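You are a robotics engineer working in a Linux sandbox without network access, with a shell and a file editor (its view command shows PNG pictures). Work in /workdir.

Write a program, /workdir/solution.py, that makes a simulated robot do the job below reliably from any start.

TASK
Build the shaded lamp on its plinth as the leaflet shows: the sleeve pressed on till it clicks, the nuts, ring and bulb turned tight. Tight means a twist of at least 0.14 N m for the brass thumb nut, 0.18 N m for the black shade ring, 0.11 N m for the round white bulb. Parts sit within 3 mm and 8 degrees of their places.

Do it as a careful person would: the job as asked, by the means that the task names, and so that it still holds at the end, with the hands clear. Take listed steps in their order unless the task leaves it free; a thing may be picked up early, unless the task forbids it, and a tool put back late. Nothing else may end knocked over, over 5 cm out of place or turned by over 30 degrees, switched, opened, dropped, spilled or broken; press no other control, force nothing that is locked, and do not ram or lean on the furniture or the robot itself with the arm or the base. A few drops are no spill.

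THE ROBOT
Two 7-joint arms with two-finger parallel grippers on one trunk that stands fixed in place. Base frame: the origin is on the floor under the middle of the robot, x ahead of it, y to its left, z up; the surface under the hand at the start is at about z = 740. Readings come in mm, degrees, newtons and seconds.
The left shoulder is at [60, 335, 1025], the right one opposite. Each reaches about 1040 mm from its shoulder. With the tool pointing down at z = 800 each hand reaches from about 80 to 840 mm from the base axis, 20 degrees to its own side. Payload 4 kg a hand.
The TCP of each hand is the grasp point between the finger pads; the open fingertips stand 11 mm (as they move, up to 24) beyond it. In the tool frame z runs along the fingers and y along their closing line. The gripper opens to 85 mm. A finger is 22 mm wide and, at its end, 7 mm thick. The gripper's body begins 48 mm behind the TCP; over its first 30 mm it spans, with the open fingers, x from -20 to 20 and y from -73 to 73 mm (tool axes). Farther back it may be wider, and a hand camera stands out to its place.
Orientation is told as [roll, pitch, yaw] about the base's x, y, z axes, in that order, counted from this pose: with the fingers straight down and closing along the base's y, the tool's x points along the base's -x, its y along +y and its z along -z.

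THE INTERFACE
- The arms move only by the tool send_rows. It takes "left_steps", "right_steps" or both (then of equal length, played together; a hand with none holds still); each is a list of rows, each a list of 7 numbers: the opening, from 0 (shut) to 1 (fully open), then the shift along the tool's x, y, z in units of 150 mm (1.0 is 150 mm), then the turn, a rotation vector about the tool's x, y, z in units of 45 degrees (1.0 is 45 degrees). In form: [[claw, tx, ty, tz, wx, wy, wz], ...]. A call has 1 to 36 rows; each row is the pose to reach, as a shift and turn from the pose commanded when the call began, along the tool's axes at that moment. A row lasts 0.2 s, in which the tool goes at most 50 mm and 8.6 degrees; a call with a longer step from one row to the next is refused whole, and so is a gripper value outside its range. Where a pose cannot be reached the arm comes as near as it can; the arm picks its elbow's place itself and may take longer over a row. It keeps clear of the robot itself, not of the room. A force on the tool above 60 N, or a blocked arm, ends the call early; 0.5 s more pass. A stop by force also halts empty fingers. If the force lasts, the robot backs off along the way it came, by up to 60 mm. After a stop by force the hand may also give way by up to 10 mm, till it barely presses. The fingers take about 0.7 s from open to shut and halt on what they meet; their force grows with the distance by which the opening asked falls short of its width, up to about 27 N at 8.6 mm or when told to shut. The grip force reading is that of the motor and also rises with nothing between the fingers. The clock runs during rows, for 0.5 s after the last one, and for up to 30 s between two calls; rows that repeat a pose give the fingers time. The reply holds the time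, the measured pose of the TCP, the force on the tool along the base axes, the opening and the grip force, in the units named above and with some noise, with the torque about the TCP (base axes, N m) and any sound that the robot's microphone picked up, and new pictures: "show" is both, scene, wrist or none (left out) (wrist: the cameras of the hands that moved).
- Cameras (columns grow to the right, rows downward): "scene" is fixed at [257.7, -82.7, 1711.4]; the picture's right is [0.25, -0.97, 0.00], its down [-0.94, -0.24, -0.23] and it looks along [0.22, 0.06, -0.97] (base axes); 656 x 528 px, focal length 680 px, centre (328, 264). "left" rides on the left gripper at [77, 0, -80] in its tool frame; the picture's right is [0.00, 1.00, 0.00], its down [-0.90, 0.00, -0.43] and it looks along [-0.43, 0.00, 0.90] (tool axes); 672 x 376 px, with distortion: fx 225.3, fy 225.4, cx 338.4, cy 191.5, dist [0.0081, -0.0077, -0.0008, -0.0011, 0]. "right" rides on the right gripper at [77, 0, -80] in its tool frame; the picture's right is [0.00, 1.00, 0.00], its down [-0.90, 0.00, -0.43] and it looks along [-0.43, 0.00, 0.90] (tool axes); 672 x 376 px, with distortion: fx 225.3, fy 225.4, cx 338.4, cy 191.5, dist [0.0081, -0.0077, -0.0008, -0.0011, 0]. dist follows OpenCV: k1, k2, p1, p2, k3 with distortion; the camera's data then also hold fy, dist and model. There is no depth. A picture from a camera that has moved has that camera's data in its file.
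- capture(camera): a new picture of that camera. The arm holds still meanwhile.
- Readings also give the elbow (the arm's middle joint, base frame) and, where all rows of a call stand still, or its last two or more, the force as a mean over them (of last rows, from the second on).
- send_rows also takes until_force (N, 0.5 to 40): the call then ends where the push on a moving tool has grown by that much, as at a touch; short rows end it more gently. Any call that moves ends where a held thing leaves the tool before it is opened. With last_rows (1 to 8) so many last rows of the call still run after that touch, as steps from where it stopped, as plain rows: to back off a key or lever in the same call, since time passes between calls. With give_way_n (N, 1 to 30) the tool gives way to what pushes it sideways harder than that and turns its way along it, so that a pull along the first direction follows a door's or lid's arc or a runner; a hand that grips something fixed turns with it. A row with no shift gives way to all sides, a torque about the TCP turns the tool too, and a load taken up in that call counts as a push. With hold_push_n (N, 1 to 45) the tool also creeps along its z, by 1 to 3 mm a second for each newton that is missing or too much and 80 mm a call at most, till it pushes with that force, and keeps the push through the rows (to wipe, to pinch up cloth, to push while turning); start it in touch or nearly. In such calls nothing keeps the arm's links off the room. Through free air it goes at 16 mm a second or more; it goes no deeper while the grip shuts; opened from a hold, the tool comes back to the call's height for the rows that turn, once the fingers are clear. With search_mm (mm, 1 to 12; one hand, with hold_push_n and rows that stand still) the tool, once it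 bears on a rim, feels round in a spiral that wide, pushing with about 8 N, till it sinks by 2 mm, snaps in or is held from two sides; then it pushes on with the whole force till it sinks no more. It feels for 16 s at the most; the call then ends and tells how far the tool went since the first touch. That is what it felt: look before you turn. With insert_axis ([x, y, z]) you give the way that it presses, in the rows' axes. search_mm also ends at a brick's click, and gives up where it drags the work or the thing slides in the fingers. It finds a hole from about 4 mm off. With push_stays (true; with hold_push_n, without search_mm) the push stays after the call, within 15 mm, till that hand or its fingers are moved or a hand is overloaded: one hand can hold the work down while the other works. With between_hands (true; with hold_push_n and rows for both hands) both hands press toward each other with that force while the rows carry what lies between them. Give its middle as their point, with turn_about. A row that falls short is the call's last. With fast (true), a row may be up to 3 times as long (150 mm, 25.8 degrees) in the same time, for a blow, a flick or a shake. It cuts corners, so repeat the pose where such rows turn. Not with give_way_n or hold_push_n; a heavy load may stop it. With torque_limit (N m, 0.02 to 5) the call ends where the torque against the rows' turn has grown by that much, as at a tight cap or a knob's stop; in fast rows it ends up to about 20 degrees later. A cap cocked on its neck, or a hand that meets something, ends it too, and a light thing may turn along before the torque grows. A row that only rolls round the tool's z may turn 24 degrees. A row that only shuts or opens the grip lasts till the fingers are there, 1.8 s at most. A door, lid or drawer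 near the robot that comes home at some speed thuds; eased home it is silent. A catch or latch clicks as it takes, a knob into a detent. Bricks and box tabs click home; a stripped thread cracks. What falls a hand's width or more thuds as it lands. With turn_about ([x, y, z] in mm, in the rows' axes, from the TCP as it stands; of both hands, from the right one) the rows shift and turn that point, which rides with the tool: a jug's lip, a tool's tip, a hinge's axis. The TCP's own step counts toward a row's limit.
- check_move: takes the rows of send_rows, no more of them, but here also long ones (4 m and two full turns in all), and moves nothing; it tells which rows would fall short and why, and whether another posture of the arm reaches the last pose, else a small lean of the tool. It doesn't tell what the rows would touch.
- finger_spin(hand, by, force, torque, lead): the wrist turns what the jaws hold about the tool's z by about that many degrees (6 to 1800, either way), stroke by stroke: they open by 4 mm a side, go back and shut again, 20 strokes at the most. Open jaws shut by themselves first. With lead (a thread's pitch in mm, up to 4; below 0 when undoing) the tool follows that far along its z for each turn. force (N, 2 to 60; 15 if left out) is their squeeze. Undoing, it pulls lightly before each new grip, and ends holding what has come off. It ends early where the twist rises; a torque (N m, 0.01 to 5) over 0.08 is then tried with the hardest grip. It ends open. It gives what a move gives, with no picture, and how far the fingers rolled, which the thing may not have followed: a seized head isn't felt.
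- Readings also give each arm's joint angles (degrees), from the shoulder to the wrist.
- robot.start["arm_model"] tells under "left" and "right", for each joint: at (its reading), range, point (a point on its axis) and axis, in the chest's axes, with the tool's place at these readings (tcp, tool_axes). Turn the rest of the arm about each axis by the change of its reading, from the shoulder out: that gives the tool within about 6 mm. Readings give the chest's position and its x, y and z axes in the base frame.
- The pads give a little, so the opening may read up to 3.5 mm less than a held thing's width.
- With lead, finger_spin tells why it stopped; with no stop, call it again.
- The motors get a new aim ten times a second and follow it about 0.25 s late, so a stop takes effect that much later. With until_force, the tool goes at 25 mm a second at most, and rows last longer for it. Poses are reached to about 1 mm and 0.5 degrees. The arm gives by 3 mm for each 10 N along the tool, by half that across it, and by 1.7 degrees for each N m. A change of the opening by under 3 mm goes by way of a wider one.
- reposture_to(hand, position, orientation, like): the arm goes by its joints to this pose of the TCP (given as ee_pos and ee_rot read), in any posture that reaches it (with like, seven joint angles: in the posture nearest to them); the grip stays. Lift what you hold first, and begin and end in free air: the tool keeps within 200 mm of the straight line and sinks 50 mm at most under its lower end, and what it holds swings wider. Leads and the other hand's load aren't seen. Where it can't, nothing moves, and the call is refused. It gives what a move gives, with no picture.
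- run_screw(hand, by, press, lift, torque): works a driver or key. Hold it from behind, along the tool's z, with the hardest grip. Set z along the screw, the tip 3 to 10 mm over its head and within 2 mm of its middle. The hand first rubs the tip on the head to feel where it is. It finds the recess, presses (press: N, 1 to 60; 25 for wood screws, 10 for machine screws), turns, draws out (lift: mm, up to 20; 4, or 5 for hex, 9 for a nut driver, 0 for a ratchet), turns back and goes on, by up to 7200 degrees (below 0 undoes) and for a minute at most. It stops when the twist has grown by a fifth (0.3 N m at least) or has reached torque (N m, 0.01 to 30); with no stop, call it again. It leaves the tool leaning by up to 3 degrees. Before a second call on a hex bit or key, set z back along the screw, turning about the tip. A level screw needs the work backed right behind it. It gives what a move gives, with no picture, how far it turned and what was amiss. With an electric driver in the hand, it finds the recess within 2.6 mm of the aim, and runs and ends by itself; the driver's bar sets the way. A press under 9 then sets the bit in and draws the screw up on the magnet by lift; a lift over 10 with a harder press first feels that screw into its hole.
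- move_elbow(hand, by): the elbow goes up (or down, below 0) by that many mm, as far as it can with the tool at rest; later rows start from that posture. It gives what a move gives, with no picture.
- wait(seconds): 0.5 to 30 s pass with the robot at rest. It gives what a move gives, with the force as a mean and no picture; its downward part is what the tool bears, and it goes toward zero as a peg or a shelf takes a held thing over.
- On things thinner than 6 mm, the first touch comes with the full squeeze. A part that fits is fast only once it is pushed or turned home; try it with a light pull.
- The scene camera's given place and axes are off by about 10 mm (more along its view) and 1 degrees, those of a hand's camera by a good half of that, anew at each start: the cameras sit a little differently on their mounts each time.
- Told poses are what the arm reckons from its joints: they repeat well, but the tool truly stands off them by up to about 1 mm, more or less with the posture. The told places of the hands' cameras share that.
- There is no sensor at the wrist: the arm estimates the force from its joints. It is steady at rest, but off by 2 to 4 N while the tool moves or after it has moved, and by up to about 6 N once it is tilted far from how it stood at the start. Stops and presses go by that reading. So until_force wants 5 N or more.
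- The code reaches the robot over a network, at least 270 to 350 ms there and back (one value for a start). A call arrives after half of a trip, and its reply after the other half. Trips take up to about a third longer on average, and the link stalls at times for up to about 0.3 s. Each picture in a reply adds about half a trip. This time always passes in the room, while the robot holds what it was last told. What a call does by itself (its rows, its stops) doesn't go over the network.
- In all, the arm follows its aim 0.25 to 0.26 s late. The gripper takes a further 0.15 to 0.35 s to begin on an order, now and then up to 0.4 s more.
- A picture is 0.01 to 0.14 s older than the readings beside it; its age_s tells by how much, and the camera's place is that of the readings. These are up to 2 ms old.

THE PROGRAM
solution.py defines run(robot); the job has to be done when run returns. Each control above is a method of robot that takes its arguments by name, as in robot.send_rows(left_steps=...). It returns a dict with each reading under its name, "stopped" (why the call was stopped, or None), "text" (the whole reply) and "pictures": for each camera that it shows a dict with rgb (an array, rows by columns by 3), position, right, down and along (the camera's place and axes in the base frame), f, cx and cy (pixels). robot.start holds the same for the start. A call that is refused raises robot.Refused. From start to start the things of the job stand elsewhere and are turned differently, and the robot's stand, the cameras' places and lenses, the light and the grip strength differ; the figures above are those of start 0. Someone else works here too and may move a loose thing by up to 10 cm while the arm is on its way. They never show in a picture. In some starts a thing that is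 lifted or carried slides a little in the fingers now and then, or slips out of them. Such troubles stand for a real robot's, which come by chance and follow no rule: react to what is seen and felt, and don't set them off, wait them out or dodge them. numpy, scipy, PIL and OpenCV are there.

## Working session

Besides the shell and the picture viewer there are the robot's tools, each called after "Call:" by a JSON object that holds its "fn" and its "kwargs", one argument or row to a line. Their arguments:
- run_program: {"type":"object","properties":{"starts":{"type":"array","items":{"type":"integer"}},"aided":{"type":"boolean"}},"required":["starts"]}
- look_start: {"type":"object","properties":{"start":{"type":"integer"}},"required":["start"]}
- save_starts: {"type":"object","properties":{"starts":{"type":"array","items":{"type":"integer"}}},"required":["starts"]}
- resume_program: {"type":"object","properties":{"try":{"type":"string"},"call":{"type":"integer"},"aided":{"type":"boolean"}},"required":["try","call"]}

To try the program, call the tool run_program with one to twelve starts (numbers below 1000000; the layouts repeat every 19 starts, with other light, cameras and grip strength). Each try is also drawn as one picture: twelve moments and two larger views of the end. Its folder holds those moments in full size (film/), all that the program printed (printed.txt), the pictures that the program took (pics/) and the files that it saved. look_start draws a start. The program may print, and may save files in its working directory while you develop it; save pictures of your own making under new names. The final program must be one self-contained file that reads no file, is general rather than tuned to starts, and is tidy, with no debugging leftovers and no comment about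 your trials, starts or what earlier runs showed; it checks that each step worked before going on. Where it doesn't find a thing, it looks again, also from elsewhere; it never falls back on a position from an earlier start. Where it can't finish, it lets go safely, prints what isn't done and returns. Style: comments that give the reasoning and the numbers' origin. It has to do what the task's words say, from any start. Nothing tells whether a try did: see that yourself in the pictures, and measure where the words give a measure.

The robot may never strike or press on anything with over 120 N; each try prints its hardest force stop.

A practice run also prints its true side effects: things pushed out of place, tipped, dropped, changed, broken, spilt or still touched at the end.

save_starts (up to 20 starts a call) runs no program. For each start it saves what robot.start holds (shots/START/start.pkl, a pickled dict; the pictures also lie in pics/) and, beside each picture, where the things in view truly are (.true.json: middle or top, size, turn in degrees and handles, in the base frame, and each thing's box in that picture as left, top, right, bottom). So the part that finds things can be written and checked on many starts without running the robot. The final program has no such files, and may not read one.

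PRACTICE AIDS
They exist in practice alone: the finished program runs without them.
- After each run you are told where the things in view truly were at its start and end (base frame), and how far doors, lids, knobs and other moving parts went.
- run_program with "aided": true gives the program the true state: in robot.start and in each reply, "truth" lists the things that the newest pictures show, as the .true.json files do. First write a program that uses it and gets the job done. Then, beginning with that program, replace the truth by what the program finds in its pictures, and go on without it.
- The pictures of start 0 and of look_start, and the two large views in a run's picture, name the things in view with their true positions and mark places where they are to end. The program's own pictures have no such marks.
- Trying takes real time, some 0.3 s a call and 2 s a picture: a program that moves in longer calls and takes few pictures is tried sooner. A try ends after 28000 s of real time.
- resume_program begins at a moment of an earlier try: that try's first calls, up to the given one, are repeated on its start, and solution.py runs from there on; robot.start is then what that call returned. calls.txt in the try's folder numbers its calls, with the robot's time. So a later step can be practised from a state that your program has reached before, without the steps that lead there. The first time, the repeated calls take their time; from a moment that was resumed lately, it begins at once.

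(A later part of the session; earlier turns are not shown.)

```bash
cd /workdir && cat runs/023_start114/log.txt | grep -v ' off \|pic left\|pic right' | cut -c1-230 
```

```text
 650/   1 === mount shade ring at call 0
 650/   1  > inspect shade ring
 651/   3    1 L 2  [608.0, 16.8, 874.8] [0.2, -0.4, 150.0] F [0.0, 0.4, -0.5] Tz 0.13 w 63.6 0.0 j [26]  
 654/   6    3 L 4  [543.5, -95.5, 874.4] [0.1, -0.1, 150.0] F [1.0, 0.5, 0.0] Tz 0.14 w 63.6 0.1 j [13]  
 655/   9    5 L 2  [575.4, -40.4, 875.0] [0.4, 0.0, 150.0] F [0.3, 0.5, 0.0] Tz 0.15 w 63.6 0.0 j [20]  
 655/  10  > find_lamp shade ring
 655/  10  < find_lamp sleeve moved [-0.5, -0.1, 0.0] 0.00deg share 0.42 n 475 [575.0, -40.1, 808.2] tilt 0 | err [-1.0, -0.1, 0.2] true tilt 0
 655/  11  < inspect left 7.7 shares [0.23, 0.53, 0.53] [574.9, -40.1, 820.9] tilt 0 | err [-1.1, -0.1, -0.1] true tilt 0
 655/  11  > screw shade ring
 657/  12    7 L 1  [575.4, -40.4, 875.1] [0.2, 0.0, 150.0] F [0.4, 0.6, -0.1] Tz 0.06 w 63.6 0.2 j [20]  
 658/  13    8 L 1  [575.1, -40.2, 864.2] [0.2, 0.0, 150.0] F [0.6, 1.1, -0.7] Tz 0.15 w 63.6 0.1 j [21]  
 661/  16    9 L 8 f9 [575.1, -40.0, 840.8] [0.2, -0.1, 150.0] F [0.9, 1.0, -0.9] Tz -0.02 w 63.6 0.1 j [22]  
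 665/  20    10 L 8  [574.6, -40.7, 841.2] [0.1, -0.1, -38.4] F [0.2, 1.2, 0.2] Tz 0.19 w 63.6 0.1 j [-145]  
 666/  22    11 L 1  [574.8, -39.6, 841.1] [0.2, 0.0, -38.5] F [1.3, 2.6, 0.7] Tz 0.04 w 54.0 1.3 j [-145]  
 671/  39    12 L 14  [575.2, -39.5, 839.1] [0.1, -0.2, 13.6] F [-1.4, 1.7, -2.0] Tz 0.15 w 54.5 2.1 j [103]  
 671/  39    rolled 308 of 308
 671/  41    truth [('sleeve', [576.0, -39.0, 808.0], -142.0, 0), ('ring', [576.0, -39.0, 818.0], -180.0, 0), ('bulb', [462.0, -290.0, 791.0], -141.0, 0)]
 673/  44    14 L 1  [575.2, -39.9, 839.3] [0.1, -0.2, 13.8] F [-0.7, 0.5, -0.4] Tz 0.08 w 62.4 0.1 j [103]  
 678/  50    15 L 11  [574.5, -40.0, 839.3] [0.2, -0.2, -92.9] F [-0.1, 0.3, -0.6] Tz 0.24 w 62.4 0.0 j [-97]  
 679/  51    16 L 1  [574.5, -39.9, 839.1] [0.1, -0.2, -93.2] F [-0.3, 0.2, -0.4] Tz 0.17 w 62.4 0.1 j [-97]  
 680/  53    17 L 1  [575.7, -40.1, 838.9] [0.1, 0.3, -93.2] F [0.0, 1.2, -0.8] Tz 0.19 w 56.0 5.5 j [-98]  
 685/  68    18 L 12  [575.1, -39.7, 837.3] [0.2, 0.1, 6.0] F [0.3, 0.0, -0.1] Tz 0.26 w 55.6 5.3 j [113]  
 685/  68    rolled 260 of 260
 685/  70    truth [('sleeve', [575.0, -39.0, 808.0], -142.0, 0), ('ring', [575.0, -39.0, 817.0], -80.0, 0), ('bulb', [462.0, -290.0, 791.0], -141.0, 0)]
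 687/  73    20 L 1  [575.1, -39.7, 837.4] [0.2, 0.1, 6.1] F [1.3, -0.3, -0.3] Tz 0.11 w 62.4 0.1 j [113]  
 692/  78    21 L 12  [575.2, -39.9, 836.5] [-0.1, 0.1, -90.4] F [0.7, 0.4, -0.2] Tz 0.13 w 62.4 0.0 j [-102]  
 693/  80    22 L 1  [575.1, -39.5, 836.6] [-0.3, 0.1, -90.6] F [0.1, 1.0, 0.3] Tz 0.11 w 54.7 2.5 j [-102]  
 698/  96    23 L 12  [575.4, -39.5, 835.1] [0.2, 0.0, 4.4] F [-1.3, 1.3, -0.4] Tz 0.2 w 54.0 1.9 j [113]  
 698/  96    rolled 265 of 265
 698/  98    truth [('sleeve', [575.0, -39.0, 808.0], -143.0, 0), ('ring', [575.0, -39.0, 815.0], 20.0, 0), ('bulb', [462.0, -290.0, 791.0], -141.0, 0)]
 700/ 101    25 L 1  [575.6, -39.6, 835.2] [0.2, 0.0, 4.7] F [0.7, 0.1, 0.0] Tz 0.1 w 62.9 0.1 j [113]  
 704/ 107    26 L 12  [574.8, -40.3, 835.1] [-0.1, -0.1, -92.2] F [-0.1, 0.4, 0.0] Tz 0.12 w 62.9 0.0 j [-99]  
 706/ 109    27 L 1  [575.3, -39.8, 835.1] [0.0, -0.1, -92.3] F [-0.3, 0.8, -0.1] Tz 0.06 w 55.2 10.3 j [-99]  
 710/ 122    28 L 9  [575.2, -39.7, 833.7] [-0.1, -0.1, 65.5] F [-0.8, 1.1, 0.0] Tz 0.07 w 55.2 5.1 j [54]  
 710/ 122    rolled 202 of 202
 710/ 124    truth [('sleeve', [575.0, -39.0, 808.0], -143.0, 0), ('ring', [575.0, -39.0, 813.0], 177.0, 0), ('bulb', [462.0, -290.0, 791.0], -141.0, 0)]
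 712/ 128    30 L 1  [575.3, -39.7, 833.7] [-0.1, -0.2, 65.5] F [-0.1, 1.0, 0.0] Tz 0.08 w 62.9 0.1 j [54]  
 713/ 130    31 L 1  [575.2, -39.7, 833.8] [-0.1, -0.2, 65.5] F [-0.2, 0.9, 0.1] Tz 0.11 w 55.2 10.3 j [54]  
 718/ 143    32 L 26  [575.3, -39.7, 833.4] [-0.1, -0.1, 8.6] F [0.8, 0.8, 0.0] Tz -0.1 w 55.2 9.6 j [109] row 16 (left hand): the torque grew by the amount asked; cmd is now the measured one 
 718/ 143    rolled 57 of 104
 718/ 145    truth [('sleeve', [575.0, -40.0, 808.0], -143.0, 0), ('ring', [575.0, -40.0, 813.0], 119.0, 0), ('bulb', [462.0, -290.0, 791.0], -141.0, 0)]
 719/ 148    34 L 1  [575.6, -39.6, 833.3] [-0.1, -0.1, 5.4] F [0.4, 0.8, -0.3] Tz 0.32 w 55.6 10.2 j [112]  
 721/ 151    35 L 1  [575.5, -39.7, 833.4] [-0.1, -0.1, 4.8] F [-0.1, 1.2, -0.3] Tz 0.05 w 62.9 0.1 j [112]  
 722/ 152    36 L 1  [575.6, -39.7, 833.3] [-0.1, -0.1, 4.9] F [0.1, 1.3, -0.2] Tz 0.07 w 62.9 0.1 j [112]  
 723/ 154    37 L 2  [575.3, -40.1, 873.6] [-0.1, -0.1, 4.8] F [0.5, 1.5, -0.6] Tz 0.17 w 62.9 0.1 j [114]  
 723/ 154  < screw tight True left -0.1
 723/ 154  > inspect shade ring
 725/ 156    38 L 4  [607.6, -96.2, 874.6] [0.1, 0.2, 30.1] F [-0.3, 1.8, 0.5] Tz 0.04 w 62.9 0.0 j [99]  
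 728/ 159    40 L 4  [542.5, 15.5, 874.5] [0.0, 0.1, 30.0] F [0.5, 0.2, -0.5] Tz -0.02 w 62.9 0.0 j [85]  
 730/ 163    42 L 2  [575.5, -39.4, 875.1] [0.0, 0.1, 30.0] F [-0.7, 2.0, -0.9] Tz 0.07 w 62.9 0.1 j [90]  
 730/ 164  > find_lamp shade ring
 730/ 164  < find_lamp sleeve moved [-1.4, 0.0, 0.0] 0.00deg share 0.37 n 502 [573.6, -40.1, 808.2] tilt 0 | err [-1.4, -0.1, 0.2] true tilt 0
 730/ 164  < inspect left 0.1 shares [0.58, 0.57, 0.3] [573.6, -40.1, 813.4] tilt 0 | err [-1.4, -0.1, 0.4] true tilt 0
 730/ 166    truth [('sleeve', [575.0, -40.0, 808.0], -143.0, 0), ('ring', [575.0, -40.0, 813.0], 118.0, 0), ('bulb', [462.0, -290.0, 791.0], -141.0, 0)]
 730/ 166 === mount bulb at call 44
 730/ 166  > pick_up bulb
 730/ 166  > plan bulb
 736/ 170    45 L 14  [379.4, 438.9, 1060.0] [0.0, 0.2, 69.8] F [1.1, 0.1, 0.5] Tz 0.29 w 62.9 0.2 j [97]  
 736/ 170  < plan right final True lean 0 grasp [0.0, 0.0, 66.1] open 63 picktilt 0 posture [63.9, 43.2, 417.1] -> [573.6, -40.1, 798.9] tilt 0 posture [58.2, 67.9, 610.8]
 739/ 173    47 R 1  [380.9, -439.5, 1059.7] [0.2, 0.1, -69.9] F [1.2, -1.3, 1.7] Tz -0.07 w 63.6 0.0 j [107]  
 741/ 175    48 R 6  [398.1, -307.3, 874.6] [-0.2, -0.2, -74.9] F [2.2, -0.9, 1.6] Tz -0.26 w 63.6 0.0 j [66]  
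 743/ 178    50 R 4  [524.3, -274.0, 874.0] [-0.1, 0.0, -74.9] F [-2.0, 1.2, 0.9] Tz -0.18 w 63.6 0.0 j [66]  
 745/ 180    52 R 2  [461.0, -291.0, 873.9] [0.3, -0.1, -74.9] F [0.9, -0.1, 0.6] Tz -0.17 w 63.6 0.0 j [65]  
 745/ 182   locate bulb (10, 10) [461.4, -291.0, 791.9] tilt 0 | err [-0.6, -1.0, 0.9] true tilt 0 0.9s
 745/ 182  > plan bulb
 745/ 184  < plan right final True lean 0 grasp [0.0, 0.0, 66.1] open 63 picktilt 0 posture [63.9, 43.2, 416.8] -> [573.6, -40.1, 798.9] tilt 0 posture [58.2, 67.9, 610.8]
 748/ 185    55 R 1  [461.5, -290.8, 873.7] [0.1, -0.1, -74.9] F [0.5, -0.5, 0.4] Tz -0.13 w 63.6 0.1 j [65]  
 751/ 188    56 R 14 f9 [461.2, -291.1, 818.7] [0.1, 0.0, -75.4] F [0.1, -0.9, 1.3] Tz -0.02 w 63.6 0.1 j [59]  
 753/ 192    57 R 1  [461.9, -291.1, 819.3] [0.1, -0.1, -75.4] F [0.2, -0.9, 0.7] Tz -0.1 w 44.8 26.6 j [59]  
 753/ 192  > put_on bulb
 757/ 197    58 R 15  [512.2, -57.6, 913.0] [0.1, -0.2, -75.4] F [2.1, -0.2, 0.2] Tz -0.22 w 44.8 27.2 j [47]  
 760/ 201    60 R 6  [636.4, -23.2, 912.3] [-0.1, 0.0, -75.3] F [0.9, -0.9, 0.2] Tz 0.02 w 44.8 26.8 j [61]  
 762/ 205    62 R 3  [573.7, -41.2, 912.3] [-0.1, 0.1, -75.4] F [0.9, -1.2, 2.1] Tz -0.09 w 44.8 26.3 j [53]  
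 762/ 206  > see_held
 762/ 206  < see_held moved [0.1, -0.8, 0.9] 0.0deg shares [0.52, 0.51, 0.39, 0.48] [572.9, -41.3, 884.6] tilt 0 | err [-1.1, -1.3, 0.6] true tilt 0
 762/ 206  > find_lamp bulb
 762/ 206  < find_lamp sleeve moved [0.3, 0.9, 0.0] 0.00deg share 0.48 n 360 [573.9, -39.1, 808.2] tilt 0 | err [-1.1, 0.9, 0.2] true tilt 0
 764/ 208    64 R 1  [575.3, -39.2, 899.9] [0.1, 0.0, -74.8] F [2.4, -0.7, 2.9] Tz -0.02 w 44.8 26.6 j [53]  
 767/ 212    65 R 11 f6 [575.4, -39.0, 878.2] [0.0, 0.1, -74.9] F [0.8, 0.8, 2.8] Tz 0.17 w 44.8 26.5 j [52]  
 768/ 214    66 R 1  [575.3, -39.0, 878.1] [0.0, 0.1, -74.8] F [1.0, 0.5, 3.2] Tz 0.2 w 52.8 0.0 j [52]  
 770/ 216    67 R 3  [575.1, -38.8, 913.9] [0.0, 0.1, -74.8] F [0.1, 0.3, 1.4] Tz -0.24 w 52.8 0.1 j [54]  
 770/ 216  > inspect bulb
 771/ 217    68 R 1  [575.1, -38.8, 913.8] [0.0, 0.1, -74.8] F [0.0, 0.3, 1.5] Tz -0.2 w 60.1 0.1 j [54]  
 773/ 218    69 R 4  [637.2, -22.2, 932.0] [-0.2, 0.2, -74.8] F [0.7, -1.8, 1.2] Tz 0.0 w 60.1 0.0 j [63]  
 776/ 222    71 R 4  [511.3, -55.4, 931.9] [0.0, 0.1, -74.8] F [0.1, 0.2, 1.5] Tz -0.01 w 60.1 0.0 j [49]  
 778/ 225    73 R 2  [574.6, -39.8, 933.0] [0.0, 0.1, -74.8] F [0.4, -0.7, 0.1] Tz -0.21 w 60.1 0.1 j [55]  
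 778/ 227  > find_lamp bulb
 778/ 227  < find_lamp sleeve moved [0.5, 0.1, 0.0] 0.00deg share 0.46 n 243 [574.4, -39.0, 808.2] tilt 0 | err [-0.6, 1.0, 0.2] true tilt 0
 778/ 227  < inspect left 9.1 shares [0.23, 0.52, 0.58] [574.4, -39.1, 847.2] tilt 0 | err [-0.6, 0.9, 0.2] true tilt 0
 778/ 227  > screw bulb
 780/ 229    75 R 1  [574.6, -39.8, 932.9] [0.0, 0.1, -74.8] F [0.5, -0.5, 0.3] Tz -0.15 w 52.8 0.0 j [55]  
 781/ 230    76 R 1  [574.5, -39.3, 924.9] [0.0, 0.1, -74.8] F [1.6, -0.3, 0.7] Tz -0.15 w 52.8 0.1 j [55]  
 785/ 234    77 R 17 f9 [574.3, -39.0, 874.0] [-0.1, 0.1, -74.9] F [0.5, -0.2, 1.8] Tz 0.01 w 52.8 0.1 j [52]  
 788/ 236    78 R 5  [574.6, -38.9, 874.1] [0.3, -0.1, 22.6] F [1.1, -0.1, 2.3] Tz -0.08 w 52.8 0.1 j [136]  
 789/ 238    79 R 1  [575.0, -39.8, 874.7] [0.2, -0.1, 22.5] F [1.2, -1.2, 2.5] Tz 0.02 w 44.8 1.1 j [136]  
 794/ 253    80 R 13  [574.3, -39.2, 871.9] [-0.2, -0.4, 83.2] F [1.2, -0.9, 1.7] Tz -0.13 w 44.8 1.6 j [-96]  ['heard: pop']
 794/ 253    rolled 299 of 299
 794/ 255    truth [('sleeve', [575.0, -39.0, 809.0], 4.0, 0), ('ring', [575.0, -39.0, 814.0], -95.0, 0), ('bulb', [575.0, -39.0, 847.0], -38.0, 0)]
 796/ 258    82 R 1  [574.5, -39.0, 871.6] [-0.1, 0.0, 83.5] F [1.0, -0.6, 2.4] Tz -0.04 w 52.4 0.0 j [-96]  
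 798/ 260    83 R 1  [574.4, -39.0, 871.7] [-0.1, 0.0, 83.5] F [0.7, -0.5, 2.7] Tz -0.06 w 53.6 0.0 j [-96]  
 800/ 262    84 R 2  [574.2, -40.0, 911.6] [-0.2, 0.0, 83.5] F [0.6, -1.6, 1.1] Tz -0.14 w 53.6 0.1 j [-98]  
 800/ 262  < screw tight False left 6.0
 800/ 262  > inspect bulb
 801/ 263    85 R 1  [574.5, -39.6, 910.9] [-0.1, 0.0, 83.5] F [-0.1, -2.3, 1.8] Tz -0.01 w 60.8 0.1 j [-98]  
 803/ 266    86 R 7  [518.0, -71.5, 932.5] [-0.2, -0.2, 120.1] F [2.4, -0.8, 1.1] Tz -0.26 w 60.8 0.1 j [-60]  
 805/ 269    88 R 4  [630.7, -6.8, 931.4] [0.2, 0.0, 119.8] F [0.9, 0.5, 1.5] Tz -0.1 w 60.8 0.1 j [-73]  
 807/ 272    90 R 2  [573.7, -39.1, 932.6] [-0.3, 0.0, 119.9] F [2.6, 0.8, 3.4] Tz -0.3 w 60.8 0.0 j [-65]  
 807/ 274  > find_lamp bulb
 807/ 274  < find_lamp sleeve moved [-0.4, -0.3, 0.0] 0.00deg share 0.50 n 240 [574.0, -39.4, 808.2] tilt 0 | err [-1.0, 0.6, -0.8] true tilt 0
 807/ 274  < inspect left 10.3 shares [0.36, 0.67, 0.67] [574.0, -39.4, 848.4] tilt 0 | err [-1.0, 0.6, 1.4] true tilt 0
 807/ 274 ## the sleeve's catch let go
 807/ 274  > recover
 809/ 275    92 R 1  [573.8, -39.1, 932.4] [0.0, 0.1, 119.9] F [2.3, 0.7, 3.6] Tz -0.25 w 60.8 0.0 j [-65]  
 809/ 275  > straighten
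 811/ 278    93 R 3  [574.1, -38.7, 999.2] [0.0, 0.1, 119.9] F [0.8, -0.7, 2.2] Tz -0.11 w 60.8 0.1 j [-69]  
 822/ 288    94 R reposture_to  [399.6, -259.5, 1059.5] [0.0, 8.2, -25.1] F [2.0, -0.6, 0.8] Tz -0.34 w 60.8 0.0 j [140]  
 822/ 288 === mount bulb at call 94
 822/ 288  > click_home
 822/ 288  > inspect bulb
 826/ 291    95 R 7  [542.7, -96.5, 933.2] [0.0, -0.1, -29.9] F [0.5, 0.9, 0.6] Tz -0.43 w 60.8 0.1 j [110]  
 828/ 294    97 R 4  [606.8, 16.4, 932.7] [-0.2, -0.1, -29.9] F [1.1, 0.0, 1.4] Tz 0.01 w 60.8 0.1 j [108]  
 830/ 297    99 R 2  [574.2, -38.7, 931.6] [0.0, -0.1, -29.9] F [0.8, -0.2, 1.6] Tz -0.11 w 60.8 0.0 j [108]  
 830/ 299  > find_lamp bulb
 830/ 299  < find_lamp sleeve moved [-0.3, -0.3, 0.0] 0.00deg share 0.46 n 222 [573.7, -39.7, 808.2] tilt 0 | err [-1.3, 0.3, -0.8] true tilt 0
 830/ 299  < inspect left 10.1 shares [0.24, 0.41, 0.61] [573.7, -39.7, 848.2] tilt 0 | err [-1.3, 0.3, 1.2] true tilt 0
 833/ 301    101 R 1  [574.4, -38.8, 932.9] [0.0, -0.1, -29.9] F [0.8, -0.6, 0.8] Tz -0.2 w 53.6 0.1 j [108]  
 834/ 302    102 R 1  [573.5, -39.9, 926.2] [0.0, -0.1, -29.9] F [0.5, 1.1, 1.8] Tz -0.05 w 53.6 0.0 j [108]  
 838/ 306    103 R 17 f9 [573.6, -40.5, 875.3] [0.0, -0.1, -29.9] F [-0.3, -1.9, 3.0] Tz -0.08 w 53.6 0.1 j [106]  
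 840/ 310    104 R 1  [574.0, -40.4, 876.0] [0.0, -0.1, -29.9] F [-0.2, -1.5, 4.8] Tz -0.05 w 44.8 26.7 j [106]  
 842/ 314    105 R 4  [573.3, -40.0, 887.4] [0.0, -0.1, -29.9] F [-0.3, -0.1, -0.3] Tz -0.16 w 44.8 26.5 j [106]  
 844/ 318    106 R 7 f12 [574.2, -39.7, 876.0] [0.0, -0.2, -29.9] F [-0.1, 2.0, 5.7] Tz -0.25 w 44.8 26.4 j [106]  
 846/ 324    107 R 7 f18 [574.4, -39.3, 875.0] [-0.1, -0.3, -29.9] F [-0.6, 1.8, 14.2] Tz -0.14 w 44.8 26.6 j [106]  
 849/ 330    108 R 1  [574.3, -39.4, 874.9] [-0.2, -0.3, -29.9] F [0.7, 2.2, 2.6] Tz -0.07 w 52.8 0.1 j [106]  
 850/ 331    109 R 2  [573.6, -39.7, 906.1] [0.2, 0.0, -30.0] F [1.8, 2.7, 1.3] Tz -0.07 w 52.8 0.0 j [107]  
 850/ 331  > inspect bulb
 851/ 333    110 R 1  [573.8, -39.6, 906.7] [0.2, -0.1, -29.9] F [1.6, 2.8, 2.2] Tz -0.07 w 60.1 0.0 j [107]  
 853/ 335    111 R 4  [606.1, 16.3, 932.6] [0.1, -0.1, -29.9] F [-0.1, -0.8, 1.4] Tz -0.14 w 60.1 0.0 j [108]  
 856/ 339    113 R 4  [542.0, -95.3, 933.0] [0.0, -0.1, -29.9] F [0.6, 0.1, 1.5] Tz -0.13 w 60.1 0.0 j [109]  
 858/ 342    115 R 2  [573.6, -40.8, 933.4] [0.0, -0.1, -29.9] F [1.1, 0.4, 1.1] Tz -0.09 w 60.1 0.0 j [108]  
 858/ 344  > find_lamp bulb
 858/ 344  < find_lamp sleeve moved [-0.2, 0.4, 0.0] 0.00deg share 0.50 n 248 [573.5, -39.3, 808.2] tilt 0 | err [-1.5, -0.3, 0.2] true tilt 0
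 858/ 344  < inspect left 8.9 shares [0.27, 0.54, 0.61] [573.5, -39.3, 847.0] tilt 0 | err [-1.5, -0.3, 1.0] true tilt 0
 858/ 344 ## the sleeve's catch let go
 858/ 344  > recover
 860/ 346    117 R 1  [573.5, -40.7, 933.2] [0.0, -0.1, -29.9] F [0.7, 0.3, 1.2] Tz -0.03 w 60.1 0.1 j [108]  
 860/ 346  > straighten
 862/ 347    118 R 3  [573.3, -40.5, 1000.3] [0.1, -0.1, -29.9] F [1.6, 1.0, 0.8] Tz -0.05 w 60.1 0.1 j [109]  
 865/ 350    119 R reposture_to  [400.4, -260.7, 1060.3] [0.1, 7.8, -24.9] F [2.7, -0.4, 2.0] Tz 0.0 w 60.1 0.0 j [140]  
 865/ 350 === mount bulb at call 119
 865/ 350  > click_home
 865/ 350  > inspect bulb
 867/ 352    120 R 7  [541.0, -95.0, 932.0] [-0.3, 0.5, -30.1] F [-0.4, -0.2, 1.7] Tz -0.24 w 60.1 0.1 j [109]  
 869/ 355    122 R 4  [605.9, 16.8, 932.2] [0.0, 0.1, -30.1] F [0.3, -1.5, 4.4] Tz -0.19 w 60.1 0.1 j [108]  
 871/ 358    124 R 2  [572.4, -39.5, 932.4] [0.3, 0.0, -30.1] F [0.6, 0.6, 1.9] Tz -0.17 w 60.1 0.0 j [107]  
 871/ 359  > find_lamp bulb
 871/ 360  < find_lamp sleeve moved [0.1, -0.2, 0.0] 0.00deg share 0.49 n 219 [573.6, -39.5, 808.2] tilt 0 | err [-1.4, -0.5, 0.2] true tilt 0
 871/ 360  < inspect left 9.0 shares [0.29, 0.56, 0.64] [573.6, -39.5, 847.1] tilt 0 | err [-1.4, -0.5, 1.1] true tilt 0
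 873/ 362    126 R 1  [572.9, -39.4, 932.1] [0.1, 0.1, -30.1] F [0.6, -0.5, 2.3] Tz -0.16 w 52.8 0.0 j [107]  
 874/ 363    127 R 1  [573.9, -39.1, 924.0] [0.1, 0.1, -30.1] F [0.6, -0.4, 2.9] Tz 0.03 w 52.8 0.0 j [107]  
 878/ 367    128 R 17 f9 [573.9, -39.8, 873.2] [0.1, 0.1, -30.1] F [0.3, 1.2, 3.4] Tz 0.05 w 52.8 0.0 j [106]  
 880/ 371    129 R 1  [573.8, -39.7, 873.7] [-0.1, 0.0, -30.1] F [-0.5, 1.2, 3.5] Tz -0.03 w 44.8 27.0 j [106]  
 882/ 375    130 R 4  [573.6, -39.6, 885.3] [-0.1, 0.0, -30.1] F [1.4, 1.5, 1.5] Tz -0.26 w 44.8 26.7 j [106]  
 884/ 379    131 R 7 f12 [574.3, -38.8, 873.9] [-0.1, -0.1, -30.1] F [0.0, 0.4, 7.5] Tz 0.09 w 44.8 27.0 j [106]  
 886/ 385    132 R 7 f18 [574.2, -38.8, 873.8] [-0.1, -0.2, -30.1] F [-0.8, 1.0, 15.5] Tz -0.14 w 44.8 26.1 j [106]  
 889/ 390    133 R 1  [574.1, -38.8, 873.8] [-0.1, -0.3, -30.1] F [0.3, 1.4, 3.7] Tz -0.1 w 52.8 0.2 j [106]  
 890/ 392    134 R 2  [573.7, -39.0, 903.9] [-0.1, 0.0, -30.1] F [0.3, -0.4, 0.9] Tz -0.11 w 52.8 0.1 j [106]  
 890/ 392  > inspect bulb
 892/ 393    135 R 1  [573.7, -39.0, 903.9] [-0.1, 0.0, -30.1] F [0.3, -0.4, 0.6] Tz -0.14 w 60.1 0.0 j [106]  
 894/ 395    136 R 4  [606.5, 17.2, 931.7] [-0.3, 0.1, -30.1] F [1.7, 0.3, 1.9] Tz -0.1 w 60.1 0.1 j [108]  
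 896/ 398    138 R 4  [540.2, -95.3, 931.5] [0.0, 0.0, -30.0] F [1.0, 2.2, -0.1] Tz -0.01 w 60.1 0.0 j [109]  
 898/ 401    140 R 2  [574.1, -39.2, 932.7] [-0.1, 0.0, -30.1] F [0.0, -0.6, 2.0] Tz -0.23 w 60.1 0.0 j [107]  
 898/ 403  > find_lamp bulb
 898/ 403  < find_lamp sleeve moved [0.1, 0.2, 0.0] 0.00deg share 0.51 n 231 [573.7, -39.2, 808.2] tilt 0 | err [-1.3, -0.2, 0.2] true tilt 0
 898/ 403  < inspect left 8.9 shares [0.29, 0.53, 0.61] [573.7, -39.2, 847.0] tilt 0 | err [-1.3, -0.2, 1.0] true tilt 0
 898/ 403 ## the sleeve's catch let go
 898/ 405    truth [('sleeve', [575.0, -39.0, 808.0], 4.0, 0), ('ring', [575.0, -39.0, 813.0], -95.0, 0), ('bulb', [575.0, -39.0, 846.0], -39.0, 0)]
 898/ 405 aim error median [0.26 0.32 0.36]
```

```bash
cd /workdir; ls; ls dev dev/src w | head -120; wc -l dev/src/*.py
```

```text
dev
pics
runs
shots
solution.py
start0
w
dev:
base.py
cal0.py
data0.py
hooks.py
lg.sh
lib.py
meas.py
mk.sh
mont.py
replay.py
src
sub.py
t1.py
t2.py
t3.py
t4.py
t5.py
tune.py
x_exp.py
x_few.py
x_first.py
x_survey.py

dev/src:
a_geo.py
b_shapes.py
c_view.py
d_find.py
e_arm.py
f_job.py

w:
a.png
b_old.py
cal_006_start21_left.npy
cal_006_start21_right.npy
cal_006_start23_left.npy
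cal_006_start23_right.npy
cal_006_start27_left.npy
cal_006_start27_right.npy
cal_006_start29_left.npy
cal_006_start29_right.npy
cal_006_start31_left.npy
cal_006_start31_right.npy
cal_006_start36_left.npy
cal_006_start36_right.npy
cols.pkl
e1.py
e2.py
e3.py
e4.py
ed1.py
leaf.png
m.png
mem.log
o1
o1.txt
o2
o2.txt
parts.png
q.py
q2.py
q3.py
q4.py
scenes0.png
scenes1.png
scenes2.png
survey114.pkl
survey115.pkl
survey116.pkl
survey117.pkl
survey118.pkl
survey119.pkl
survey120.pkl
survey121.pkl
survey122.pkl
survey123.pkl
survey124.pkl
survey125.pkl
survey126.pkl
survey127.pkl
survey128.pkl
survey129.pkl
survey130.pkl
survey131.pkl
survey132.pkl
  250 dev/src/a_geo.py
   63 dev/src/b_shapes.py
  219 dev/src/c_view.py
  203 dev/src/d_find.py
  190 dev/src/e_arm.py
  597 dev/src/f_job.py
 1522 total
```

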